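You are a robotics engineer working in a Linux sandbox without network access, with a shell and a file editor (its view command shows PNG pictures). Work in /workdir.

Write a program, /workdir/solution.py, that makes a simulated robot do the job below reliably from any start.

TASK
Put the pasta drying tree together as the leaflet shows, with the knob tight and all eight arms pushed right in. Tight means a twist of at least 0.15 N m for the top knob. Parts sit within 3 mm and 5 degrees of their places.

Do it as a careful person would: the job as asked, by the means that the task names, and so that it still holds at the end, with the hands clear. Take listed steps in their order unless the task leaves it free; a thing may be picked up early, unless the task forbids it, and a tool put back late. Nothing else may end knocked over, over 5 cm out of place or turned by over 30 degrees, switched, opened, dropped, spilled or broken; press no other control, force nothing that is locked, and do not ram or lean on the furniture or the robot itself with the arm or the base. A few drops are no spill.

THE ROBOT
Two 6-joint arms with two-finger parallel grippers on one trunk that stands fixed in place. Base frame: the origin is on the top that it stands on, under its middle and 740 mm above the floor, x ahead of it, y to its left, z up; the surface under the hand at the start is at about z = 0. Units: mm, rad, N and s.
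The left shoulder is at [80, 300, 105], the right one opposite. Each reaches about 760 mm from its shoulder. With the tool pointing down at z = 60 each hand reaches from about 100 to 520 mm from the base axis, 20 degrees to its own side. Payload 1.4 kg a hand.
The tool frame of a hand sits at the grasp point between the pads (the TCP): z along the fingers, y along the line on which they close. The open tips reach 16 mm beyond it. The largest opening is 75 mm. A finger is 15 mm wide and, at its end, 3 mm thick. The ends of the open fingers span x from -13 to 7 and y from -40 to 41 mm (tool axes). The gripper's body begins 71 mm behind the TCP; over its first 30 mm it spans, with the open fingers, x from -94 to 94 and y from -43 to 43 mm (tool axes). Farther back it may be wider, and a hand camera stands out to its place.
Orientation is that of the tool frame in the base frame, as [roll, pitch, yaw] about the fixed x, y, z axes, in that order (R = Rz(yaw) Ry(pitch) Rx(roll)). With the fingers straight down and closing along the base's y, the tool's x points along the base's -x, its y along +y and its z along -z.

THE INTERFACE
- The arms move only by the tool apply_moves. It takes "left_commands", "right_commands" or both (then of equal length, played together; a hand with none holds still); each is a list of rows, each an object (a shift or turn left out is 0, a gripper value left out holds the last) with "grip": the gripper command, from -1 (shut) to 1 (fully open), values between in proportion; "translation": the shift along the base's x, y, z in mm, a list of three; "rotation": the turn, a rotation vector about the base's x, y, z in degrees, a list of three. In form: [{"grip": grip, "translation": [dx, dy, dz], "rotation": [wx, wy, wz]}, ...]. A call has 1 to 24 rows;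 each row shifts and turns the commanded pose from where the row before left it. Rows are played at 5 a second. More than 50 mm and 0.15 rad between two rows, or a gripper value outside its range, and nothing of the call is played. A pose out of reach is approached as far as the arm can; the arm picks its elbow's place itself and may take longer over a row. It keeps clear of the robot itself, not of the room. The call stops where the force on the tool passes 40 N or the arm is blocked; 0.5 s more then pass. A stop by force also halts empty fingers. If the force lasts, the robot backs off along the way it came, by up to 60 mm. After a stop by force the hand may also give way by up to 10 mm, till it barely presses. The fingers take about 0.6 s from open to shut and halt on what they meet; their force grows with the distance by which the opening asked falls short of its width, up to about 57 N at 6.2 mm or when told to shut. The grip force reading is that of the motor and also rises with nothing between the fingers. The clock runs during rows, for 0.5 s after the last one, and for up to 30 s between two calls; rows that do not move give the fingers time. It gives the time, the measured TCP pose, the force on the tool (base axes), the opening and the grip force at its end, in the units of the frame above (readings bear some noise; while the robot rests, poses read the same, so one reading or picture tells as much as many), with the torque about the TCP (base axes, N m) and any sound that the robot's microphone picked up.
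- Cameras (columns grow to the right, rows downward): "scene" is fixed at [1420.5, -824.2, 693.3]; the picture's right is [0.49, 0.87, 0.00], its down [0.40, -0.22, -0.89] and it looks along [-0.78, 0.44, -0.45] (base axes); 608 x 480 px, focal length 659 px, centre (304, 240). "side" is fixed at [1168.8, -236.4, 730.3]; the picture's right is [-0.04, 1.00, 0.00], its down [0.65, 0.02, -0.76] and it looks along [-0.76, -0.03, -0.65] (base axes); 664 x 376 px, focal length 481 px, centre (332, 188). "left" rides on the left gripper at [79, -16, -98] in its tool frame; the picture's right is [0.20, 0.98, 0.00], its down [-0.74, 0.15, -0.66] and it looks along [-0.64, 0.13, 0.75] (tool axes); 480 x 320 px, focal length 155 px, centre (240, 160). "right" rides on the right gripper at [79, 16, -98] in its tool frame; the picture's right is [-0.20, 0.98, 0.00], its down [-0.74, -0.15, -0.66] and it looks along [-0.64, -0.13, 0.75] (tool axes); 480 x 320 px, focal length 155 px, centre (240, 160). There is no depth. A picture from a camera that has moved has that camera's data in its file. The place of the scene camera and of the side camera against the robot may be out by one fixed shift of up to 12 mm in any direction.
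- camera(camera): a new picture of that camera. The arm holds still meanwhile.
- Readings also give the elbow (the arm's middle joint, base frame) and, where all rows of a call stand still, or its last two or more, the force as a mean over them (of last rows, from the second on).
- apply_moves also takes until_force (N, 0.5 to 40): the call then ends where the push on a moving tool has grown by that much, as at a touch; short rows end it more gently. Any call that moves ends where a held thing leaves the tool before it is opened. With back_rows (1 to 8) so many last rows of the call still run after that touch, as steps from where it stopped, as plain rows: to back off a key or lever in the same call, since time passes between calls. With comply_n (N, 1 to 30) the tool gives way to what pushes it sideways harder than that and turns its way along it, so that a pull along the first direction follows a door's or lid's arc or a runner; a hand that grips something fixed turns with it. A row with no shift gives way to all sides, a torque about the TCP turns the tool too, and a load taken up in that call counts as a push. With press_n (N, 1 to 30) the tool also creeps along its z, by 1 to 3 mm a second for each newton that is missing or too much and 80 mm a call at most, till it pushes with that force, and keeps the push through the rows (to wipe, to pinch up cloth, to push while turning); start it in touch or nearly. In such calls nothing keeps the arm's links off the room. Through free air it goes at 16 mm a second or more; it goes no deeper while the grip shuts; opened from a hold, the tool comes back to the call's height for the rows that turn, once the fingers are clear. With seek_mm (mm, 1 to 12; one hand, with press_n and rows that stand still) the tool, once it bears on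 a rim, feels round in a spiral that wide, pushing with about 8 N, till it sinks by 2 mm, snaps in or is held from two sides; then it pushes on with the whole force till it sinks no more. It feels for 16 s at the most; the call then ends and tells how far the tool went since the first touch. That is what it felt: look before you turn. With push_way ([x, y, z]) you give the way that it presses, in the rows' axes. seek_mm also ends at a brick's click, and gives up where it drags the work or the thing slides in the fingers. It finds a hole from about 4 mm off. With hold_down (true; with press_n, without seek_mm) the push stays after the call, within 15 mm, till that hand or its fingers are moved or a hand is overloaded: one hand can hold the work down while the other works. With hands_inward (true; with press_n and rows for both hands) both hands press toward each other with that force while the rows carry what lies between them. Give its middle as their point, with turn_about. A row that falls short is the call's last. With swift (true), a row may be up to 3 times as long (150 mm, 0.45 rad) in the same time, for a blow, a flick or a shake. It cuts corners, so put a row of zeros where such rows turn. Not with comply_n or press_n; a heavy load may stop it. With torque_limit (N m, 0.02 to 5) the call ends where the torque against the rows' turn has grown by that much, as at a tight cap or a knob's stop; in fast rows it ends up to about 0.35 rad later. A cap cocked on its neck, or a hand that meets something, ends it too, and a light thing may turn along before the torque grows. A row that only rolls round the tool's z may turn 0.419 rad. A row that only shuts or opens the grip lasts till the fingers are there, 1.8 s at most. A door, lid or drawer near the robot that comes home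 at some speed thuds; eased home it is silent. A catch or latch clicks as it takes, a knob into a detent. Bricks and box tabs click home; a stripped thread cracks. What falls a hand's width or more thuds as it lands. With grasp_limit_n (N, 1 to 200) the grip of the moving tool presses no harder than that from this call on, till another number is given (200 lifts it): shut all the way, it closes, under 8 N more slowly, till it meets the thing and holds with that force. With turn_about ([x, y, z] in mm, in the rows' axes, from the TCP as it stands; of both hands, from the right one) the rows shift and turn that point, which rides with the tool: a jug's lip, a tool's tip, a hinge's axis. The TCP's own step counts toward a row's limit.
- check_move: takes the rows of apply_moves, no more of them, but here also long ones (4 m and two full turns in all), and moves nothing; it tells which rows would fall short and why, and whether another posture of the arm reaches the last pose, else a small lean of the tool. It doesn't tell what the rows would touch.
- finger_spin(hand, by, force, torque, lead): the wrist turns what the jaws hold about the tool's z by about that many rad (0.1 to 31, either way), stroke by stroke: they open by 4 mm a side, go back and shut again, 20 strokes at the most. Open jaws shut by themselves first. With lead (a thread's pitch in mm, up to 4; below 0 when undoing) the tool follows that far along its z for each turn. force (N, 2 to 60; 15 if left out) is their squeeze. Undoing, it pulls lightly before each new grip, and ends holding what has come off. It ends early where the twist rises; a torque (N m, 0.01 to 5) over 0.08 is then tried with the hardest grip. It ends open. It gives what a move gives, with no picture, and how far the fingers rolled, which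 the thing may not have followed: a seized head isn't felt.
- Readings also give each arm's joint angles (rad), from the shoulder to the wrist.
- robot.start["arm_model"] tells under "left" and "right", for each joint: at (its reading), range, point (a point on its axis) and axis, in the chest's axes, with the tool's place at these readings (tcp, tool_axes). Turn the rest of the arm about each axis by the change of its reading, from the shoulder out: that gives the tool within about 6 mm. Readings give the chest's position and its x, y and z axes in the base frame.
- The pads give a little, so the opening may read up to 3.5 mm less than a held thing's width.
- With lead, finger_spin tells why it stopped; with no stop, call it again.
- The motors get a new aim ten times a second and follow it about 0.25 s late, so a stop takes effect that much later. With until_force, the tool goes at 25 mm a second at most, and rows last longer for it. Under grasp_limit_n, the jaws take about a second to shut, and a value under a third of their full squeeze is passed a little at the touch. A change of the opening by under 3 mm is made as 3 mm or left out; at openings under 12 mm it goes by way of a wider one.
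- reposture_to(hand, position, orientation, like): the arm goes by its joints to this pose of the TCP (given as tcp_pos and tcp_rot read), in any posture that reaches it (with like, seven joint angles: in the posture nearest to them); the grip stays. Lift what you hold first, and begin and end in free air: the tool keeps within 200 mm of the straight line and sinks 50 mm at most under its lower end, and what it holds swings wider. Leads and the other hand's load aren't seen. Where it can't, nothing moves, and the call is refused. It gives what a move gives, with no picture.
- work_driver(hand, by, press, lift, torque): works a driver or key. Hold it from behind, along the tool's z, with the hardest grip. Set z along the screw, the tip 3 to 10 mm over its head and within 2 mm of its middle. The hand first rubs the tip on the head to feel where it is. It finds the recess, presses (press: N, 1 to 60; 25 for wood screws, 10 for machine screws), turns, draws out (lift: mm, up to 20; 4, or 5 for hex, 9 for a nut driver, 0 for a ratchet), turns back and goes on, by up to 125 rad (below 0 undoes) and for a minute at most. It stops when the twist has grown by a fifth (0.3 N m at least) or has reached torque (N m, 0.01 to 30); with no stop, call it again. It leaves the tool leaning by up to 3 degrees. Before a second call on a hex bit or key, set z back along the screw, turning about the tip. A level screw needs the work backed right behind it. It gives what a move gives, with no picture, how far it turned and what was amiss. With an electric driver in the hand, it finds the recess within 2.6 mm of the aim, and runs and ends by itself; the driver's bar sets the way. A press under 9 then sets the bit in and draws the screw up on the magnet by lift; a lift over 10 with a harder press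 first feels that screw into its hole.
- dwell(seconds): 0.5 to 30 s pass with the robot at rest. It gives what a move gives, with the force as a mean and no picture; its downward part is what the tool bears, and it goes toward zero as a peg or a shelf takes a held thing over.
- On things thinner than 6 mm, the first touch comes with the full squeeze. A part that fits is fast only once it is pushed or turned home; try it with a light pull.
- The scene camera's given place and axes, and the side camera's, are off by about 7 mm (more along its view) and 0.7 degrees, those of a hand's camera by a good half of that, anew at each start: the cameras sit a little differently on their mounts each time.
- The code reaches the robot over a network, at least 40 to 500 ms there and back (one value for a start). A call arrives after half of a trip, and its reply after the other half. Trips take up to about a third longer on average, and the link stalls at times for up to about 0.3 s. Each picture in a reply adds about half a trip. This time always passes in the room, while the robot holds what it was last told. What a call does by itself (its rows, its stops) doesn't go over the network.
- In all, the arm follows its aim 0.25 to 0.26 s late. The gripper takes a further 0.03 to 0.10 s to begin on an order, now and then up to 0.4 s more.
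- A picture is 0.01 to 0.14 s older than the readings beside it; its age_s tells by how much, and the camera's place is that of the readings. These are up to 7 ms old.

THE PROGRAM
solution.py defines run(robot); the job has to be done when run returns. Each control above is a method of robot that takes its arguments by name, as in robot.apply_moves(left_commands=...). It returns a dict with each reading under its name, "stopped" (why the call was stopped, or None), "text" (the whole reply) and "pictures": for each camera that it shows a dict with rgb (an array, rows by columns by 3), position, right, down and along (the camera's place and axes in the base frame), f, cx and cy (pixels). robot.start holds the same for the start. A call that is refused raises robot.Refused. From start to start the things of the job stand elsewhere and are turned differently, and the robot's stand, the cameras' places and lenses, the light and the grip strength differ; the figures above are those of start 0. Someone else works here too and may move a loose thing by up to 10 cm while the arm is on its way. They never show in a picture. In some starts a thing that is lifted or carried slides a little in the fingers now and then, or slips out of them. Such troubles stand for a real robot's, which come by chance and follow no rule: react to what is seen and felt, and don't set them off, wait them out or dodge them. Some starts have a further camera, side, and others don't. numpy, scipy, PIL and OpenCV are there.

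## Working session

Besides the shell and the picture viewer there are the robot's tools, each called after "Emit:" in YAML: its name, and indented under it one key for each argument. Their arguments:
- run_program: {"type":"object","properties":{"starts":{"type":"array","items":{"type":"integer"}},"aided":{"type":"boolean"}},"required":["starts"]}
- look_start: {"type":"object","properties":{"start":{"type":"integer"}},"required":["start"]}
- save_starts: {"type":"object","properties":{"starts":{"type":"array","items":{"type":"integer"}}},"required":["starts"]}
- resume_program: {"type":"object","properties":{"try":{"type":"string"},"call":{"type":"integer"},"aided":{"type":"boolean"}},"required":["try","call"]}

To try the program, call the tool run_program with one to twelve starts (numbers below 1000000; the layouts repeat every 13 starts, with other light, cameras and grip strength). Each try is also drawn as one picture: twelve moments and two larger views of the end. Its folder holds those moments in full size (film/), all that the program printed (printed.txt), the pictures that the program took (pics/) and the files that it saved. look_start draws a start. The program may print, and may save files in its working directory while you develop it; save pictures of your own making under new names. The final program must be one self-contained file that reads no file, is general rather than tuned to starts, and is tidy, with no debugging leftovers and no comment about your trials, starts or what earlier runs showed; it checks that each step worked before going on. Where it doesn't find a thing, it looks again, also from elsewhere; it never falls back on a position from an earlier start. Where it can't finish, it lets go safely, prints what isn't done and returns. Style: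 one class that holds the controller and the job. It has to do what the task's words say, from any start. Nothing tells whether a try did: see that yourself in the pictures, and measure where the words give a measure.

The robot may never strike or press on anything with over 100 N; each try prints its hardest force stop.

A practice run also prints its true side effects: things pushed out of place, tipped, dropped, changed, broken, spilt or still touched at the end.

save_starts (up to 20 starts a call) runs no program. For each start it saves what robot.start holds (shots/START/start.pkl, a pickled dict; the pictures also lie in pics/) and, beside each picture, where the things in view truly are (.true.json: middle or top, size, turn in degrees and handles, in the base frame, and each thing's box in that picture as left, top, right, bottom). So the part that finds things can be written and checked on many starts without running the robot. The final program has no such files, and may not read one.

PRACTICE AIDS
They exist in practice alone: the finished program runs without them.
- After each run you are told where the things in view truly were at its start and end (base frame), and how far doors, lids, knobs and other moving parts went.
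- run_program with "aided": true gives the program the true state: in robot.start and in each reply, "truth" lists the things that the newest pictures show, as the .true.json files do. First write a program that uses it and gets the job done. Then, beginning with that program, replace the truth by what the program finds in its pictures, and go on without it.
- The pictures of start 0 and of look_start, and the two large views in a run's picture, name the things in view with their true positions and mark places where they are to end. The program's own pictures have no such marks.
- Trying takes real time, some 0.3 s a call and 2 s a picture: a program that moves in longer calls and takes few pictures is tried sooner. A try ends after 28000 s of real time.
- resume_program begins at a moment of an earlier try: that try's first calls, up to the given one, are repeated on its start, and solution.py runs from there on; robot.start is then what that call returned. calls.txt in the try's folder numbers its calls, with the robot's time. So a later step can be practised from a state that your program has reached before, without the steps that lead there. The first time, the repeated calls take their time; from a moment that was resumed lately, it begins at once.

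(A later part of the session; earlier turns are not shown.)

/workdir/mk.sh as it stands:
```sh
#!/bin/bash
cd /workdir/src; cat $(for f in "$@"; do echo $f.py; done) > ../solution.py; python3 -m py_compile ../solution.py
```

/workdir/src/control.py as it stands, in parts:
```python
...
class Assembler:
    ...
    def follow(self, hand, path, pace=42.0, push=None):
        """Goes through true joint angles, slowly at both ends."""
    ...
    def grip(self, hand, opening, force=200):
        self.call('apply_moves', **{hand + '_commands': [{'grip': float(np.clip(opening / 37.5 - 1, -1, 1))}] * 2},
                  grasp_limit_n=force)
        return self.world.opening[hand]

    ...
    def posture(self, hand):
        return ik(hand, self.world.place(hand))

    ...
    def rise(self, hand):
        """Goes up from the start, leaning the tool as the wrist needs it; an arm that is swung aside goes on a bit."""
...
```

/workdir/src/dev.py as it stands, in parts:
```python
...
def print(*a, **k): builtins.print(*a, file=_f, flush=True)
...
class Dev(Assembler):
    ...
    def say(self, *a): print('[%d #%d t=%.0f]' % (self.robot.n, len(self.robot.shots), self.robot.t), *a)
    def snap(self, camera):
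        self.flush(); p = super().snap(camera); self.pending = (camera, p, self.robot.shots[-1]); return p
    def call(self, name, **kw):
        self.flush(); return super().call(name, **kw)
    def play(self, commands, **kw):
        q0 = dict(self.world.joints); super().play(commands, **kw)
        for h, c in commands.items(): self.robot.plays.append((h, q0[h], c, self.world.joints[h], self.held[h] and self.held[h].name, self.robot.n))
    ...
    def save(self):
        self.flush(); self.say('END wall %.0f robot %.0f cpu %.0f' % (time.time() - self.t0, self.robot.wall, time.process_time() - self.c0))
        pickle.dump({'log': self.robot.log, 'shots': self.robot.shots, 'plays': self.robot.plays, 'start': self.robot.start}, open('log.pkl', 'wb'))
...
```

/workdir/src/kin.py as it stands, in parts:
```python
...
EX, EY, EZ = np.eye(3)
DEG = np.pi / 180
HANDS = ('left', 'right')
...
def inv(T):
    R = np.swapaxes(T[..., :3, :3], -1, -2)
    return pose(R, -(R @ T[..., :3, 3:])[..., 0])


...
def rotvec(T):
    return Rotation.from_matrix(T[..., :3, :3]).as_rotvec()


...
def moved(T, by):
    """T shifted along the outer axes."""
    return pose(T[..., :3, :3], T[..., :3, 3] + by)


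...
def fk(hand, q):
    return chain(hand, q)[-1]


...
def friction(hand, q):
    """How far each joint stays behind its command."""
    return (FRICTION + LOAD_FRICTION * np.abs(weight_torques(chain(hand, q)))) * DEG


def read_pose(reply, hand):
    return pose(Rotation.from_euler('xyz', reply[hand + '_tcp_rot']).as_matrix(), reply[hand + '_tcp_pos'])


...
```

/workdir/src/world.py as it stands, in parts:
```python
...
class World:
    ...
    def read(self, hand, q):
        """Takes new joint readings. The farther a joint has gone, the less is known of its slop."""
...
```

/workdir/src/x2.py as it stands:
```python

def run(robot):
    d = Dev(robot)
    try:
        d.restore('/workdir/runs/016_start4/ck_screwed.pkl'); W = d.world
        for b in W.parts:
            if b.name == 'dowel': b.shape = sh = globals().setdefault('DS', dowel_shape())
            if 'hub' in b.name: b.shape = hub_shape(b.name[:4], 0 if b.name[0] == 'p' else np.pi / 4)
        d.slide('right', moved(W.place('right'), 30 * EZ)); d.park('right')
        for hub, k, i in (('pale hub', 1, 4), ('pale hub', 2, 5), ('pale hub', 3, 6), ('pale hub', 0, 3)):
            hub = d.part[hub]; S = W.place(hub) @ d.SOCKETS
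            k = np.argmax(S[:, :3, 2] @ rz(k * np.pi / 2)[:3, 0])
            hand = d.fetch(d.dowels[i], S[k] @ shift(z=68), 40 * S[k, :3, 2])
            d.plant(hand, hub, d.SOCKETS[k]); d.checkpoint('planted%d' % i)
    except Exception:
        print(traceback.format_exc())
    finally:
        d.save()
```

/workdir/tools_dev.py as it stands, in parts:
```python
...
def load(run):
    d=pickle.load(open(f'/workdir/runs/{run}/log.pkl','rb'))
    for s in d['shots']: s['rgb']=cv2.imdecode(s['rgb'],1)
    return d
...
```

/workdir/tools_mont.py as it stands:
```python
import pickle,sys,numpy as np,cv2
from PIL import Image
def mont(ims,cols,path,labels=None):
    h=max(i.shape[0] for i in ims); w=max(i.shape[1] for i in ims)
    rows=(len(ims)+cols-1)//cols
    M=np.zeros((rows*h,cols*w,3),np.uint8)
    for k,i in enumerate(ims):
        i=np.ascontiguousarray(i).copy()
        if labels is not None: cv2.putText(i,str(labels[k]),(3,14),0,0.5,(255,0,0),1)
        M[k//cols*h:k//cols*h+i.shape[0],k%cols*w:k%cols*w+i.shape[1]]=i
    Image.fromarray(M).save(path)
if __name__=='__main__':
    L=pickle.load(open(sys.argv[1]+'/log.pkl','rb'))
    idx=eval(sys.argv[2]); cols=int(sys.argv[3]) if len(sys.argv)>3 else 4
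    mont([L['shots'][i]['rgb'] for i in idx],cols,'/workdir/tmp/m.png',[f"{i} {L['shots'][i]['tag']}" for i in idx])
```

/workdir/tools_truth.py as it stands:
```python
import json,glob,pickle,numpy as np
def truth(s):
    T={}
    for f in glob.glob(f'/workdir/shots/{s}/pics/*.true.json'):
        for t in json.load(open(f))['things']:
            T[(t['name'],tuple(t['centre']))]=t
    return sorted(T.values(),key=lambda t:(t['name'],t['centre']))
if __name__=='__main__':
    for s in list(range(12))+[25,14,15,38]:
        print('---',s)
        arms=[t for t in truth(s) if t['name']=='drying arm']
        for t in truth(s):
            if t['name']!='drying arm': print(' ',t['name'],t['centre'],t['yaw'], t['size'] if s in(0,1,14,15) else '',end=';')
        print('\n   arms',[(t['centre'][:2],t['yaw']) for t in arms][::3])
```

Emit:
resume_program:
  try: "016_start4"
  call: 429
  aided: true

```text
start 4: the program ran to its end; ended at 1124 s after 64 calls; force stops 0; side effects: tree arm5 is still touched; picture: runs/028_start4/film.png
truly, at the start (base frame, mm): lower cross foot middle [258.0, -188.0, 15.0], turned 29.0 degrees; upper cross foot middle [237.0, -33.0, 15.0], turned -169.0 degrees; pasta tree post middle [213.0, -524.0, 14.0], turned 80.0 degrees; pale hub middle [210.0, -359.0, 13.0], turned -81.0 degrees; drying arm middle [286.0, -733.0, 18.0], turned 102.0 degrees; drying arm middle [280.0, -701.0, 18.0], turned 102.0 degrees; drying arm middle [273.0, -670.0, 18.0], turned 102.0 degrees; drying arm middle [266.0, -639.0, 18.0], turned 102.0 degrees; dark hub middle [138.0, -751.0, 13.0], turned -150.0 degrees; drying arm middle [276.0, 57.0, 18.0], turned 95.0 degrees; drying arm middle [273.0, 89.0, 18.0], turned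 95.0 degrees; drying arm middle [270.0, 121.0, 18.0], turned 95.0 degrees; drying arm middle [267.0, 153.0, 18.0], turned 95.0 degrees; spacer collar middle [104.0, 97.0, 15.0], turned 165.0 degrees; top knob middle [311.0, 218.0, 18.0], turned 149.0 degrees; dowel rest middle [272.0, 104.0, 8.0], turned -175.0 degrees
truly, at the end (base frame, mm): lower cross foot middle [304.0, -94.0, 15.0], turned -3.0 degrees; upper cross foot middle [304.0, -94.0, 15.0], turned -93.0 degrees; pasta tree post middle [304.0, -94.0, 152.0], turned -4.0 degrees; pale hub middle [304.0, -94.0, 223.0], turned -4.0 degrees; drying arm middle [286.0, -733.0, 18.0], turned 102.0 degrees; drying arm middle [280.0, -701.0, 18.0], turned 102.0 degrees; drying arm middle [273.0, -670.0, 18.0], turned 102.0 degrees; drying arm middle [266.0, -639.0, 18.0], turned 102.0 degrees; dark hub middle [304.0, -94.0, 279.0], turned 41.0 degrees; drying arm middle [313.0, 42.0, 222.0], turned 176.0 degrees; drying arm middle [273.0, 91.0, 18.0], turned 95.0 degrees; drying arm middle [270.0, 123.0, 18.0], turned 95.0 degrees; drying arm middle [267.0, 155.0, 18.0], turned 95.0 degrees; spacer collar middle [304.0, -95.0, 251.0], turned 98.0 degrees; top knob middle [304.0, -94.0, 309.0], turned -178.0 degrees; dowel rest middle [271.0, 107.0, 8.0], turned -175.0 degrees
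```

```bash
cd /workdir && W=200 ./lg 028_start4 | tail -130
```

```text
[431 #0 t=1027] FETCH dowel direct 2.0 right detour inf None
[431 #0 t=1027] PICK right [ 0. 7.73 -2.07 58.11 58.11 -75.74] [59.26 32.13 84.85 54.16 12.15 53.47]
[437 #1 t=1044] hover dowel True [ 5.62 4.42 54.84 -0.85 0.2 -0.14] [0.2 0.4 0.37 0.11 0.17 0.13]
[439 #1 t=1049] at grasp [ 0.63 -0.5 1.93 0.08 0.09 0.05]
[442 #2 t=1053] lifted 11.1 True [-2.09 -0.03 1.25 0.07 -0.24 0.24] [0.25 0.68 0.41 0.54 0.25 0.49]
[442 #2 t=1053] PLANT right pale hub [ 0.06 1. -0. ] [ 73.68 3.76 100.17 34.01 49.74 -41.82] [ -2.12 -0.04 9.25 -58.15 -58.48 75.8 ]
[445 #2 t=1066] CHECKPOINT plant0 wall 43 robot 40 cpu 3
[447 #3 t=1068] look right [True, False] [ 3.16 -0.31 13.54] TRUE depth -12.4 dowel [313.0, 32.0, 218.0] 179.0 89 hub [304.0, -94.0, 223.0] -4.0 0
[448 #4 t=1068] look left [True, True] [ 3.44 -1.45 14.03] TRUE depth -12.4 dowel [313.0, 32.0, 218.0] 179.0 89 hub [304.0, -94.0, 223.0] -4.0 0
[449 #4 t=1071] at -10 [ 2.26 -0.26 10.18]
[450 #4 t=1072] at -5 [ 0.47 -0.77 4.53]
[451 #5 t=1072] look right [True, True] [ 1.66 -0.41 3.93] TRUE depth -2.4 dowel [313.0, 22.0, 221.0] 176.0 90 hub [304.0, -94.0, 223.0] -4.0 0
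[452 #6 t=1072] look left [True, True] [ 1.68 -0.76 3.96] TRUE depth -2.4 dowel [313.0, 22.0, 221.0] 176.0 90 hub [304.0, -94.0, 223.0] -4.0 0
[453 #6 t=1075] at -1.5 [ 0.3 -0.16 1.88]
[454 #6 t=1077] at 8 [-0.64 -1.08 -6.36] [-0.2, 6.2, 2.4]
[455 #7 t=1077] look right [True, True] [1.39 1.19 1.37] TRUE depth -0.2 dowel [311.0, 11.0, 223.0] 177.0 90 hub [304.0, -103.0, 223.0] -3.0 2
[456 #8 t=1077] look left [True, True] [ 1.95 -0.87 1.63] TRUE depth -0.2 dowel [311.0, 11.0, 222.0] 177.0 90 hub [304.0, -103.0, 223.0] -3.0 2
[459 #9 t=1083] look right [True, False] [-2.59 -1.99 6.18] TRUE depth -4.5 dowel [313.0, 24.0, 229.0] 171.0 92 hub [304.0, -94.0, 223.0] -3.0 0
[460 #10 t=1083] look left [True, True] [-2.59 -3.1 6.63] TRUE depth -4.5 dowel [313.0, 24.0, 229.0] 171.0 92 hub [304.0, -94.0, 223.0] -3.0 0
[461 #10 t=1085] at -10 [-3.45 -1.06 8.72]
[462 #10 t=1087] at -5 [2.43 0.03 1.48]
[463 #11 t=1087] look right [True, True] [3.54 0.44 1.36] TRUE depth -0.3 dowel [310.0, 18.0, 218.0] 179.0 89 hub [304.0, -96.0, 223.0] -3.0 0
[464 #12 t=1087] look left [False, True] [3.55 0.42 1.4 ] TRUE depth -0.3 dowel [310.0, 18.0, 218.0] 179.0 89 hub [304.0, -96.0, 223.0] -3.0 0
[465 #12 t=1090] at -1.5 [-2.19 -0.04 3.39]
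[466 #12 t=1091] at 8 [-1.37 0.03 -6.34] [-0.5, 5.3, 2.4]
[467 #13 t=1091] look right [True, True] [-0.3 2.4 -1.81] TRUE depth 3.9 dowel [309.0, 10.0, 224.0] 178.0 90 hub [304.0, -100.0, 223.0] -3.0 2
[468 #14 t=1091] look left [True, True] [ 0.15 0.79 -1.59] TRUE depth 3.9 dowel [309.0, 10.0, 224.0] 178.0 90 hub [304.0, -100.0, 223.0] -3.0 2
[471 #15 t=1097] look right [True, False] [ 1.95 1.35 12.59] TRUE depth -11.2 dowel [311.0, 31.0, 222.0] 175.0 91 hub [304.0, -94.0, 223.0] -4.0 0
[472 #16 t=1097] look left [True, True] [ 1.54 0.04 12.78] TRUE depth -10.2 dowel [311.0, 30.0, 222.0] 175.0 91 hub [304.0, -94.0, 223.0] -4.0 0
[473 #16 t=1100] at -10 [ 0.62 -0.4 11.37]
[474 #16 t=1101] at -5 [-0.31 1.22 3.64]
[475 #17 t=1101] look right [True, True] [0.43 1.47 2.31] TRUE depth -0.2 dowel [311.0, 20.0, 222.0] 177.0 90 hub [304.0, -94.0, 223.0] -4.0 0
[476 #18 t=1101] look left [True, True] [0.42 1.29 2.26] TRUE depth -0.2 dowel [311.0, 20.0, 222.0] 177.0 90 hub [304.0, -94.0, 223.0] -4.0 0
[477 #18 t=1104] at -1.5 [-0.4 0.38 2.39]
[478 #18 t=1106] at 8 [-1.6 -0.02 -6.42] [-0.9, 5.9, 2.7]
[479 #19 t=1106] look right [True, True] [0.32 2. 0.82] TRUE depth 0.8 dowel [311.0, 11.0, 224.0] 176.0 90 hub [304.0, -102.0, 223.0] -3.0 2
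[480 #20 t=1106] look left [True, True] [0.65 0.71 0.85] TRUE depth 0.8 dowel [311.0, 11.0, 224.0] 176.0 90 hub [304.0, -102.0, 223.0] -3.0 2
[483 #21 t=1111] look right [True, False] [-0.79 -1.04 6.49] TRUE depth -5.4 dowel [313.0, 25.0, 227.0] 171.0 92 hub [304.0, -94.0, 223.0] -3.0 0
[484 #22 t=1111] look left [True, True] [-0.94 -2.21 6.73] TRUE depth -5.4 dowel [313.0, 25.0, 227.0] 171.0 92 hub [304.0, -94.0, 223.0] -3.0 0
[485 #22 t=1114] at -10 [-0.81 1.08 8.75]
[486 #22 t=1116] at -5 [ 0.15 -1.3 5.3 ]
[487 #23 t=1116] look right [True, True] [ 1.39 -0.78 4.61] TRUE depth -3.3 dowel [312.0, 23.0, 221.0] 178.0 90 hub [304.0, -94.0, 223.0] -3.0 0
[488 #24 t=1116] look left [True, True] [ 1.38 -0.95 4.57] TRUE depth -2.3 dowel [312.0, 22.0, 221.0] 178.0 90 hub [304.0, -94.0, 223.0] -3.0 0
[489 #24 t=1119] at -1.5 [-0.04 -0.51 0.92]
[490 #24 t=1120] at 8 [-1.77 -0.4 -6.37] [-0.4, 4.5, 2.2]
[491 #25 t=1120] look right [True, True] [-0.18 0.89 0.16] TRUE depth 0.8 dowel [311.0, 11.0, 225.0] 176.0 90 hub [304.0, -102.0, 223.0] -3.0 2
[492 #26 t=1120] look left [True, True] [ 0.28 -0.44 0.37] TRUE depth 0.8 dowel [311.0, 11.0, 225.0] 176.0 90 hub [304.0, -102.0, 223.0] -3.0 2
 d.plant(hand, hub, d.SOCKETS[k]); d.checkpoint('planted%d' % i)
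 raise Failure("an arm doesn't go in")
<run_path>.Failure: an arm doesn't go in

[493 #26 t=1124] END wall 136 robot 128 cpu 8
```

```bash
cd /workdir && cat > tmp/t1.py <<'EOF'
exec(open('/workdir/tools_dev.py').read())
L=pickle.load(open('runs/028_start4/log.pkl','rb'))
np.set_printoptions(formatter={'float':lambda x:'%5.2f'%x})
for h,q0,c,q1,held,n in L['plays']:
    if h=='right' and n>=443:
        print(n,len(c),'moved',(q1-q0)/DEG,' cmd moved',(c[-1]-c[0])/DEG,' cmd-read',(c[-1]-q1)/DEG)
print(friction('right',q1)/DEG, q1/DEG)
EOF
./py tmp/t1.py
```

```text
443 13 moved [14.86 -20.54 14.94 -26.65 37.90 -93.66]  cmd moved [14.94 -19.48 13.80 -25.33 37.59 -90.88]  cmd-read [ 0.91 -0.73 -0.04  0.04  1.37  0.01]
446 5 moved [-0.26 -2.87  3.78 -0.55 -0.02 -0.55]  cmd moved [ 0.01 -1.22  1.29  0.13  0.17  0.05]  cmd-read [ 0.71 -0.32 -0.83  0.85  1.17  0.62]
449 4 moved [ 0.05 -1.20  1.11 -0.61  0.10  0.12]  cmd moved [ 0.01 -0.26  0.13 -0.15  0.03  0.07]  cmd-read [ 0.66 -0.53 -0.53  0.60  1.18  1.33]
450 4 moved [-0.34 -1.14  0.87 -0.12  0.02  0.05]  cmd moved [-0.09 -0.17  0.11  0.03 -0.05  0.00]  cmd-read [ 0.36 -0.46 -0.59  2.25  0.79  1.22]
453 3 moved [ 0.06 -0.64  0.48 -0.14  0.05 -0.13]  cmd moved [ 0.00  0.00  0.00  0.00  0.00  0.00]  cmd-read [ 0.53 -0.42 -0.75  2.65  0.36  0.91]
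454 5 moved [-0.55 -2.06  1.65  0.13 -1.31 -0.75]  cmd moved [-0.21 -1.16  1.19 -0.06 -0.21 -0.27]  cmd-read [ 0.33 -0.35 -0.32  2.31  0.46  0.54]
457 8 moved [ 0.94  6.58 -7.79  1.82  1.04  1.05]  cmd moved [ 1.33  7.17 -7.89  1.82  1.63  1.51]  cmd-read [ 1.34  2.94 -3.89  2.72  1.79  1.91]
458 6 moved [-0.77 -4.78  4.63 -2.43 -1.36 -0.14]  cmd moved [-0.60 -3.67  4.00 -2.34 -1.28 -0.26]  cmd-read [ 0.83 -0.14 -0.47  0.19  0.13  1.08]
461 4 moved [ 0.90  0.79 -0.01  0.24  1.18 -1.22]  cmd moved [ 0.45  0.66 -0.82  0.29  0.57 -0.20]  cmd-read [ 1.36  2.47 -2.98  2.63  1.59  0.99]
462 3 moved [-0.19 -0.79  1.92  0.09 -0.09  0.44]  cmd moved [ 0.00  0.00  0.00  0.00  0.00  0.00]  cmd-read [ 1.30  0.77 -1.70  2.60  1.51  2.02]
465 3 moved [-0.07 -0.47 -0.88 -0.25 -0.19  0.14]  cmd moved [ 0.00  0.00  0.00  0.00  0.00  0.00]  cmd-read [ 1.00  0.61 -3.10  0.88  0.16  1.53]
466 5 moved [-0.24 -2.03  2.65 -0.67 -0.17 -0.96]  cmd moved [-0.27 -1.36  1.83 -0.27 -0.18 -0.40]  cmd-read [ 0.61  0.57 -0.83  0.93  0.01  1.10]
469 8 moved [ 1.46  7.89 -8.53  1.98  0.89  1.77]  cmd moved [ 1.33  6.85 -7.66  1.96  1.55  1.46]  cmd-read [ 1.17  2.33 -3.22  2.54  1.43  1.73]
470 6 moved [-1.01 -3.41  3.56 -1.19 -0.84 -0.12]  cmd moved [-0.86 -3.40  3.15 -1.34 -0.95 -0.94]  cmd-read [ 0.74 -0.24 -0.63  0.17  0.01  0.69]
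473 3 moved [-0.10  0.26 -0.33  0.50  0.50  0.17]  cmd moved [ 0.00  0.00  0.00  0.00  0.00  0.00]  cmd-read [ 0.80  1.70 -2.91  2.60  1.78  1.86]
474 4 moved [ 0.03 -1.36  1.46  0.25  0.39  0.04]  cmd moved [-0.04 -0.29  0.32  0.03  0.04 -0.19]  cmd-read [ 0.63  0.15 -0.96  2.36  1.48  1.07]
477 3 moved [-0.13  0.04 -0.14 -0.15  0.07 -0.11]  cmd moved [ 0.00  0.00  0.00  0.00  0.00  0.00]  cmd-read [ 0.53 -0.23 -0.51  0.07  0.76  0.58]
478 5 moved [-0.33 -2.74  2.77 -1.58 -0.51 -0.86]  cmd moved [-0.32 -1.57  1.74 -0.56 -0.28 -0.29]  cmd-read [ 0.41  0.21 -0.73  0.87  0.02  1.01]
481 8 moved [ 1.21  7.33 -8.27  1.89  1.07  1.73]  cmd moved [ 1.35  7.44 -8.34  2.48  1.48  1.61]  cmd-read [ 1.17  2.70 -3.74  2.91  1.34  1.75]
482 6 moved [-1.21 -5.41  5.42 -2.64 -1.98 -1.11]  cmd moved [-0.93 -3.97  3.92 -1.75 -1.38 -1.13]  cmd-read [ 0.94  0.41 -1.25  0.65  0.23  0.88]
485 5 moved [ 0.80  1.51 -1.31  1.85  1.26  0.55]  cmd moved [ 0.43  1.34 -1.05  1.26  0.84  0.67]  cmd-read [ 1.40  2.89 -3.69  2.67  1.73  1.70]
486 3 moved [-0.40 -0.13  0.69 -0.11  0.01 -0.77]  cmd moved [ 0.00  0.00  0.00  0.00  0.00  0.00]  cmd-read [ 0.95  0.48 -1.26  1.74  1.48  0.98]
489 4 moved [ 0.06 -1.39  1.48 -1.13  0.10 -0.55]  cmd moved [ 0.02 -0.11  0.09 -0.04 -0.02 -0.00]  cmd-read [ 1.07  0.91 -1.97  1.49  1.27  1.45]
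490 4 moved [-0.37 -1.78  1.22  0.10 -0.57 -0.02]  cmd moved [-0.19 -0.82  0.75  0.50 -0.18  0.38]  cmd-read [ 0.91  0.95 -1.52  3.51  0.30  2.24]
493 8 moved [ 1.57  7.61 -8.20  2.01  1.20  1.86]  cmd moved [ 1.42  7.21 -7.88  2.04  1.44  1.40]  cmd-read [ 1.35  3.19 -4.59  3.49  1.46  2.17]
[ 0.32  1.02  1.10  0.97  0.75  0.55] [74.59  8.12 93.85 35.36 49.12 -37.61]
```

```bash
cd /workdir && cat > tmp/t1.py <<'EOF'
exec(open('/workdir/tools_dev.py').read())
np.set_printoptions(formatter={'float':lambda x:'%5.2f'%x})
import collections
for run in ('012','014','016','019','028'):
    L=pickle.load(open(f'runs/{run}_start4/log.pkl','rb'))
    print(run, collections.Counter(re.sub(r'[\d.]+','#',l) for n,r in L['log'] for l in r['text'].split('\n') if l and not l.startswith(('left_', 'right_', 'time', 'chest', 'taken'))).most_common(5))
    k=0
    for h,q0,c,q1,held,n in L['plays']:
        if h=='right' and len(c)==23:
            k+=1
            if run!='016' or k%4==0: print(n,held,'cmd-read',(c[-1]-q1)/DEG, 'cart',(fk(h,c[-1])-fk(h,q1))[:3,3],rotvec(fk(h,c[-1])@inv(fk(h,q1)))/DEG,'q',np.round(q1/DEG).astype(int))
EOF
./py tmp/t1.py
```

```text
012 [("right joints allow a turn about the tool's z of: [#, -#]", 115), ('every row is in reach', 22), ("left joints allow a turn about the tool's z of: [#, -#]", 8), ("left joints allow a turn about the tool's z of: [#, #]", 4)]Traceback (most recent call last):
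  File "/workdir/tmp/t1.py", line 8, in <module>
    for h,q0,c,q1,held,n in L['plays']:
                            ~^^^^^^^^^
KeyError: 'plays'
```

```bash
cd /workdir && sed -i "s/L\['plays'\]/L.get('plays',())/; s/('012','014','016','019','028')/('016','017','018','019','021','023','025','028')/; s/^    print(run, coll.*/    print(run)/" tmp/t1.py && ./py tmp/t1.py
```

```text
016
017
441 dowel cmd-read [ 1.20 -0.83 -0.22  0.43  0.81  0.90] cart [-4.74  1.98  3.04] [ 0.01 -0.20  0.07] q [ 17 -33 116  55 -29 -68]
442 dowel cmd-read [ 1.57 -0.90 -0.47  0.46  1.02  1.24] cart [-5.30  2.93  4.62] [ 0.09 -0.31  0.07] q [ 17 -33 116  55 -29 -68]
443 dowel cmd-read [ 1.88 -1.07 -0.24  0.25  1.20  1.28] cart [-5.84  3.67  4.22] [ 0.04 -0.46  0.23] q [ 17 -33 115  56 -28 -68]
448 dowel cmd-read [ 1.42 -0.53 -0.37  0.47  0.86  0.99] cart [-4.50  2.84  2.63] [-0.02  0.00  0.19] q [ 19 -34 115  55 -27 -67]
449 dowel cmd-read [ 1.58 -0.77 -0.04  0.28  0.65  1.15] cart [-5.65  3.91  1.97] [ 0.22  0.06  0.38] q [ 18 -33 115  56 -27 -67]
450 dowel cmd-read [ 1.59 -0.44  0.08 -0.07  0.96  1.22] cart [-3.64  3.69  0.55] [ 0.00  0.12  0.14] q [ 18 -34 115  56 -27 -67]
452 dowel cmd-read [ 1.47 -0.62 -0.63  0.79  0.75  0.71] cart [-5.41  3.02  4.20] [-0.02 -0.18  0.48] q [ 21 -33 116  53 -25 -64]
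456 dowel cmd-read [ 1.58 -0.24 -0.47 -0.42  0.13  1.04] cart [-2.81  6.89  4.96] [ 0.86 -0.44  0.80] q [ 25 -32 114  54 -20 -62]
461 dowel cmd-read [ 1.96 -0.60  0.05 -0.89  0.17  1.26] cart [-4.23  8.33  4.23] [ 1.14 -0.57  0.98] q [ 28 -30 113  54 -18 -60]
018
30 None cmd-read [ 0.05  0.54 -0.02 -0.18  0.07  0.12] cart [ 0.91  0.30 -5.02] [ 0.12  0.42 -0.04] q [-10  43  66   3 -51 -19]
34 None cmd-read [-0.04 -0.12 -0.30  0.24 -0.15 -0.17] cart [ 0.52 -0.19  1.92] [-0.05 -0.32  0.13] q [-17 -19 147  11 -54  25]
38 None cmd-read [ 0.04 -0.27  0.25 -0.29 -0.07 -0.10] cart [-0.41  0.26  0.76] [ 0.09 -0.30  0.15] q [ 21  -9 131  11   2  51]
44 None cmd-read [ 0.06 -1.25 -0.17  0.08 -0.01 -0.09] cart [-2.81 -1.18 16.26] [ 0.71 -1.11  0.06] q [ 36  50  64 -30  20  61]
49 None cmd-read [-0.07 -1.01  0.19 -0.38  0.03 -0.13] cart [-0.30 -0.71  7.88] [-0.77 -0.86  0.01] q [-37  29  75  40  22 -14]
53 None cmd-read [-0.08  0.19  0.11  0.16 -0.17 -0.26] cart [-0.08 -0.23 -1.94] [ 0.09  0.30  0.18] q [ -9  19  53  77 -36 -48]
57 None cmd-read [-0.01  0.34  0.36 -0.65 -0.13 -0.01] cart [-0.20  0.14 -3.80] [ 0.01  0.06  0.12] q [ 25  34  92 -17 -14  88]
64 None cmd-read [-0.12  0.41 -0.58  0.21 -0.07  0.03] cart [ 1.48 -1.30 -0.44] [ 0.04  0.04 -0.06] q [ -7  29  76  -8   1 -97]
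69 None cmd-read [-0.38 -0.16 -0.26  0.02 -0.53 -0.09] cart [-1.69 -0.44  3.07] [-0.22 -0.43  0.13] q [-46 -16 111  19 -47  90]
73 None cmd-read [-0.44 -0.16  0.14 -0.06 -0.25 -0.54] cart [-0.05 -1.73  0.39] [ 0.27 -0.09  0.09] q [10  8 99 73 -6 68]
77 None cmd-read [-0.47 -0.16 -0.69  0.34 -0.31 -0.34] cart [-0.53 -2.26  3.84] [ 0.19 -0.34 -0.03] q [ 25 -10  79  70  21  17]
84 None cmd-read [-0.05  1.11 -0.75  0.31 -0.06 -0.01] cart [ 1.64 -1.71 -7.70] [ 0.35  0.55  0.01] q [-33  62  31 -10 -62  28]
89 None cmd-read [-0.19 -0.60 -0.74  0.52 -0.12 -0.02] cart [-3.15  0.07  9.51] [-0.37 -0.73 -0.07] q [-29  14  76  25   0 -93]
94 None cmd-read [-0.14 -0.21 -0.18  0.28 -0.15  0.10] cart [-0.28 -0.97  2.25] [ 0.10 -0.05  0.03] q [ 26   3 111 -32 -20   9]
98 None cmd-read [-0.11  0.07 -0.45  0.02 -0.14  0.14] cart [ 0.13 -0.76  2.91] [ 0.01 -0.33 -0.03] q [-26  13  77  25 -35 -80]
104 None cmd-read [-0.23 -1.76  0.23 -0.57 -0.29 -0.09] cart [ 0.65 -1.83 19.54] [ 1.34 -1.63  0.06] q [ 37  54  36  35  -8 -17]
106 None cmd-read [-1.24 -0.54  0.35  1.09 -0.54 -0.13] cart [-7.41 -1.99 -2.66] [ 0.57  0.73 -0.72] q [-24 -12  65  71   2   2]
019
451 dowel cmd-read [ 1.61 -0.79 -0.04  0.25  0.88  1.13] cart [-5.08  3.85  1.96] [-0.01 -0.03  0.29] q [ 13 -33 116  56 -30 -71]
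452 dowel cmd-read [ 1.31 -0.60 -0.13  0.13  0.74  0.83] cart [-3.57  3.09  2.26] [-0.02 -0.21  0.28] q [ 14 -33 116  56 -29 -70]
453 dowel cmd-read [ 1.56 -0.79 -0.28  0.18  0.82  0.90] cart [-4.30  3.83  3.87] [ 0.04 -0.47  0.43] q [ 15 -33 116  56 -29 -70]
455 dowel cmd-read [ 1.97 -0.75  0.16 -0.32  1.19  1.34] cart [-4.05  4.79  1.72] [-0.01 -0.29  0.29] q [ 15 -33 115  56 -29 -69]
456 dowel cmd-read [ 1.66 -0.76  0.13 -0.12  1.05  1.07] cart [-4.05  3.69  1.63] [-0.06 -0.29  0.25] q [ 16 -33 116  55 -28 -69]
457 dowel cmd-read [ 1.44 -0.71 -0.29  0.39  0.81  0.90] cart [-4.63  3.20  3.12] [-0.00 -0.20  0.31] q [ 16 -33 116  55 -28 -68]
458 dowel cmd-read [ 1.97 -0.59 -0.18 -0.06  0.81  1.17] cart [-4.46  5.79  2.97] [ 0.20 -0.25  0.65] q [ 17 -33 116  55 -27 -68]
021
023
516 None cmd-read [ 0.74 -1.16  0.28  0.23  0.15  0.41] cart [-3.26  3.26  2.18] [-0.04 -0.63  0.31] q [-11 -31 116  65  -3  86]
517 None cmd-read [ 0.66 -1.33  0.40 -0.02 -0.27  0.38] cart [-2.91  4.04  2.89] [ 0.26 -1.00  0.46] q [-10 -32 117  66  -2  87]
518 None cmd-read [ 0.59 -1.29  0.26  0.23 -0.46  0.43] cart [-3.42  4.38  3.21] [ 0.48 -0.87  0.46] q [-10 -32 117  65  -2  87]
025
028
431 None cmd-read [-0.37 -0.34 -0.61 -0.27 -0.70 -0.68] cart [-1.31  0.11  6.12] [-0.68 -1.03  0.59] q [-24 -12  65  70   1   3]
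```

```bash
cd /workdir && cp src/x2.py tmp/x2_plant.py && cat > src/x3.py <<'EOF'

def run(robot):
    d = Dev(robot); np.set_printoptions(formatter={'float':lambda x:'%5.2f'%x})
    try:
        for h in HANDS: d.rise(h)
        W = d.world; H = 'right'; P = np.array([10, 5, 85, 60, 10, 10]) * DEG
        def go(q, pace=42): d.follow(H, np.array([d.posture(H), q]), pace)
        def measure(tag):
            go(P); ways = np.array([1, 1, -1, 1, -1, 1]); ends = []
            for k in (1, -1):
                d.play({H: P + k * ways * DEG * np.array([-3.5, -3.5, -3.5, -2, -1, 0, 0, 0, 0])[:, None]}); ends.append(W.joints[H])
            q = np.mean(ends, 0)
            d.say(tag, 'half', (ends[1] - ends[0]) / 2 / DEG * ways, 'centre', (P - q) / DEG, 'cart', (fk(H, P) - fk(H, q))[:3, 3], rotvec(fk(H, P) @ inv(fk(H, q))) / DEG)
        measure('first'); print(d.reply['text']); measure('again')
        for k in range(3): d.grip(H, 0, 40); d.grip(H, 75)
        measure('grips')
        for k in range(4): d.snap(H); d.play({H: P + DEG * np.array([3, 3, 3])[:, None]}); d.snap(H); d.play({H: P + DEG * np.array([0, 0, 0])[:, None]})
        measure('pictures')
        for k in range(3): go(np.array([40, -10, 80, 60, 50, -80]) * DEG); go(np.array([-20, 10, 70, 60, -50, 80]) * DEG)
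        measure('travel')
        for k in range(2): go(np.array([10, 40, 35, 50, 0, 0]) * DEG); go(np.array([10, -35, 115, 60, 0, 0]) * DEG)
        measure('reach')
        for k in range(2): go(np.array([10, 0, 80, 70, 80, 0]) * DEG); go(np.array([10, 0, 80, 70, -80, 0]) * DEG)
        measure('yaw')
        r = d.call('apply_moves', right_commands=[{'translation': [0, 0, 4]}] * 10, until_force=0.5); print(r['text'])
        if r['stopped']: d.aim[H] = read_pose(r, H)
        else: d.aim[H] = moved(d.aim[H], 40 * EZ)
        measure('resync')
        q = P
        for k in range(8):
            q = q + np.array([1, 1, -1, 1, 1, 1]) * DEG * 0.3 * (4 if k == 0 else 1) * 1; d.play({H: np.array([q, q, q])}); d.say('step', (q - W.joints[H]) / DEG)
        d.call('dwell', seconds=3); d.say('dwell', (q - W.joints[H]) / DEG)
    except Exception:
        print(traceback.format_exc())
    finally:
        d.save()
EOF
./mk.sh kin shapes picture world room control job knob arms dev x3
```

```text
(no output)
```

Emit:
run_program:
  starts: [4]

```text
start 4: the program ran to its end; ended at 216 s after 80 calls; force stops 0; side effects: none; picture: runs/029_start4/film.png
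truly, at the start (base frame, mm): lower cross foot middle [258.0, -188.0, 15.0], turned 29.0 degrees; upper cross foot middle [237.0, -33.0, 15.0], turned -169.0 degrees; pasta tree post middle [213.0, -524.0, 14.0], turned 80.0 degrees; pale hub middle [210.0, -359.0, 13.0], turned -81.0 degrees; drying arm middle [286.0, -733.0, 18.0], turned 102.0 degrees; drying arm middle [280.0, -701.0, 18.0], turned 102.0 degrees; drying arm middle [273.0, -670.0, 18.0], turned 102.0 degrees; drying arm middle [266.0, -639.0, 18.0], turned 102.0 degrees; dark hub middle [138.0, -751.0, 13.0], turned -150.0 degrees; drying arm middle [276.0, 57.0, 18.0], turned 95.0 degrees; drying arm middle [273.0, 89.0, 18.0], turned 95.0 degrees; drying arm middle [270.0, 121.0, 18.0], turned 95.0 degrees; drying arm middle [267.0, 153.0, 18.0], turned 95.0 degrees; spacer collar middle [104.0, 97.0, 15.0], turned 165.0 degrees; top knob middle [311.0, 218.0, 18.0], turned 149.0 degrees; dowel rest middle [272.0, 104.0, 8.0], turned -175.0 degrees
truly, at the end (base frame, mm): lower cross foot middle [258.0, -188.0, 15.0], turned 29.0 degrees; upper cross foot middle [237.0, -33.0, 15.0], turned -169.0 degrees; pasta tree post middle [213.0, -524.0, 14.0], turned 80.0 degrees; pale hub middle [210.0, -359.0, 13.0], turned -81.0 degrees; drying arm middle [286.0, -733.0, 18.0], turned 102.0 degrees; drying arm middle [280.0, -701.0, 18.0], turned 102.0 degrees; drying arm middle [273.0, -670.0, 18.0], turned 102.0 degrees; drying arm middle [266.0, -639.0, 18.0], turned 102.0 degrees; dark hub middle [138.0, -751.0, 13.0], turned -150.0 degrees; drying arm middle [276.0, 57.0, 18.0], turned 95.0 degrees; drying arm middle [273.0, 89.0, 18.0], turned 95.0 degrees; drying arm middle [270.0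, 121.0, 18.0], turned 95.0 degrees; drying arm middle [267.0, 153.0, 18.0], turned 95.0 degrees; spacer collar middle [104.0, 97.0, 15.0], turned 165.0 degrees; top knob middle [311.0, 218.0, 18.0], turned 149.0 degrees; dowel rest middle [272.0, 104.0, 8.0], turned -175.0 degrees
```

```bash
cd /workdir && W=220 ./lg 029_start4 | grep -v '^\(left\|chest\|right_\(ft\|mom\|gr\|elb\)\)' | tail -50
```

```text
[5 #0 t=16] first half [ 0.33 0.80 0.65 0.89 0.39 0.71] centre [ 0.12 -0.38 0.10 0.00 0.06 0.06] cart [-0.97 0.47 1.78] [ 0.02 -0.29 0.04]
time: 15.6
right_tcp_pos: [428.4, -253.5, 194.9]
right_tcp_rot: [-3.079, 0.522, 3.108]
right_mean force: [4.63, 1.52, 3.2]
right_joint angles: [0.178, 0.108, 0.0, 1.47, 1.063, 1.737, 0.185]
right joints allow a turn about the tool's z of: [1.92, -2.269]
[8 #0 t=22] again half [ 0.39 0.97 1.19 1.09 0.45 0.54] centre [-0.02 -0.41 0.29 -0.32 0.01 0.02] cart [-0.22 -0.22 1.31] [ 0.07 -0.43 -0.05]
[17 #0 t=43] grips half [ 0.07 1.05 0.97 0.77 0.74 0.26] centre [ 0.03 -0.00 -0.49 0.01 0.10 -0.03] cart [ 1.39 0.13 2.86] [-0.02 -0.49 0.01]
[36 #8 t=67] pictures half [ 0.25 0.98 1.17 1.03 0.59 0.56] centre [-0.18 -0.09 -0.45 0.14 -0.37 -0.27] cart [ 0.63 -0.22 2.86] [ 0.25 -0.32 0.23]
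[50 #8 t=127] travel half [ 0.33 1.07 1.24 1.07 0.48 0.67] centre [ 0.06 -0.49 0.37 -0.52 0.02 -0.01] cart [ 0.13 0.33 1.65] [ 0.09 -0.63 0.05]
[57 #8 t=156] reach half [ 0.34 0.90 0.94 0.92 0.43 0.60] centre [ 0.09 0.10 -0.66 0.11 -0.02 -0.14] cart [ 1.59 0.78 3.01] [ 0.02 -0.43 0.21]
[67 #8 t=192] yaw half [ 0.28 1.07 1.18 1.10 0.51 0.63] centre [ 0.19 0.12 -0.16 -0.27 0.03 0.14] cart [ 1.58 1.53 0.56] [ 0.10 -0.32 0.06]
 | 68 apply_moves stopped in row 3 (right hand): the force on the tool changed by as much as was asked; the commanded pose now lies on the row's line, as far along as the tool got ["stopped in row 3 (right hand): the fo
time: 193.7
right_tcp_pos: [427.0, -253.9, 196.9]
right_tcp_rot: [-3.079, 0.522, 3.109]
right_joint angles: [0.178, 0.105, 0.0, 1.466, 1.072, 1.737, 0.185]
right joints allow a turn about the tool's z of: [1.92, -2.269]
stopped in row 3 (right hand): the force on the tool changed by as much as was asked; the commanded pose now lies on the row's line, as far along as the tool got
[71 #8 t=200] resync half [ 0.15 1.21 1.17 1.01 0.58 0.50] centre [-0.01 -0.18 0.08 -0.26 0.01 -0.06] cart [ 0.49 -0.02 1.00] [ 0.02 -0.35 0.04]
[72 #8 t=202] step [ 0.34 -0.28 0.17 -0.16 0.51 0.61]
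[73 #8 t=203] step [ 0.44 0.10 -0.29 0.29 0.64 0.64]
[74 #8 t=205] step [ 0.53 0.31 -0.51 0.54 0.67 0.84]
[75 #8 t=206] step [ 0.35 0.57 -0.74 0.77 0.44 0.71]
[76 #8 t=208] step [ 0.55 0.86 -0.99 1.03 0.80 0.82]
[77 #8 t=209] step [ 0.34 1.20 -1.50 1.36 0.52 0.85]
[78 #8 t=210] step [ 0.55 0.93 -1.47 1.24 0.70 0.85]
[79 #8 t=212] step [ 0.56 0.74 -1.07 0.89 0.66 1.04]
[80 #8 t=216] dwell [ 0.53 0.80 -1.07 0.98 0.67 1.13]
[80 #8 t=216] END wall 136 robot 135 cpu 1
```

```bash
cd /workdir && ls -la src && wc -l src/*.py
```

```text
total 128
drwxr-xr-x  2 agent agent  4096 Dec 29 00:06 .
drwxr-xr-x 10 agent agent  4096 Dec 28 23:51 ..
-rw-r--r--  1 agent agent  3910 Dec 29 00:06 arms.py
-rw-r--r--  1 agent agent 11448 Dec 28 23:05 control.py
-rw-r--r--  1 agent agent  6247 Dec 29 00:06 dev.py
-rw-r--r--  1 agent agent 13250 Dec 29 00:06 job.py
-rw-r--r--  1 agent agent  8440 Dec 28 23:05 kin.py
-rw-r--r--  1 agent agent   758 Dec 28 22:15 knob.py
-rw-r--r--  1 agent agent  9107 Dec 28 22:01 picture.py
-rw-r--r--  1 agent agent 10646 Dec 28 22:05 room.py
-rw-r--r--  1 agent agent 11282 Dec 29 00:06 shapes.py
-rw-r--r--  1 agent agent 12678 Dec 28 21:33 world.py
-rw-r--r--  1 agent agent   583 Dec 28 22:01 x1.py
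-rw-r--r--  1 agent agent   891 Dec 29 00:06 x2.py
-rw-r--r--  1 agent agent  2133 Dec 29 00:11 x3.py
   81 src/arms.py
  216 src/control.py
   89 src/dev.py
  229 src/job.py
  242 src/kin.py
   13 src/knob.py
  160 src/picture.py
  177 src/room.py
  235 src/shapes.py
  254 src/world.py
   18 src/x1.py
   18 src/x2.py
   36 src/x3.py
 1768 total
```

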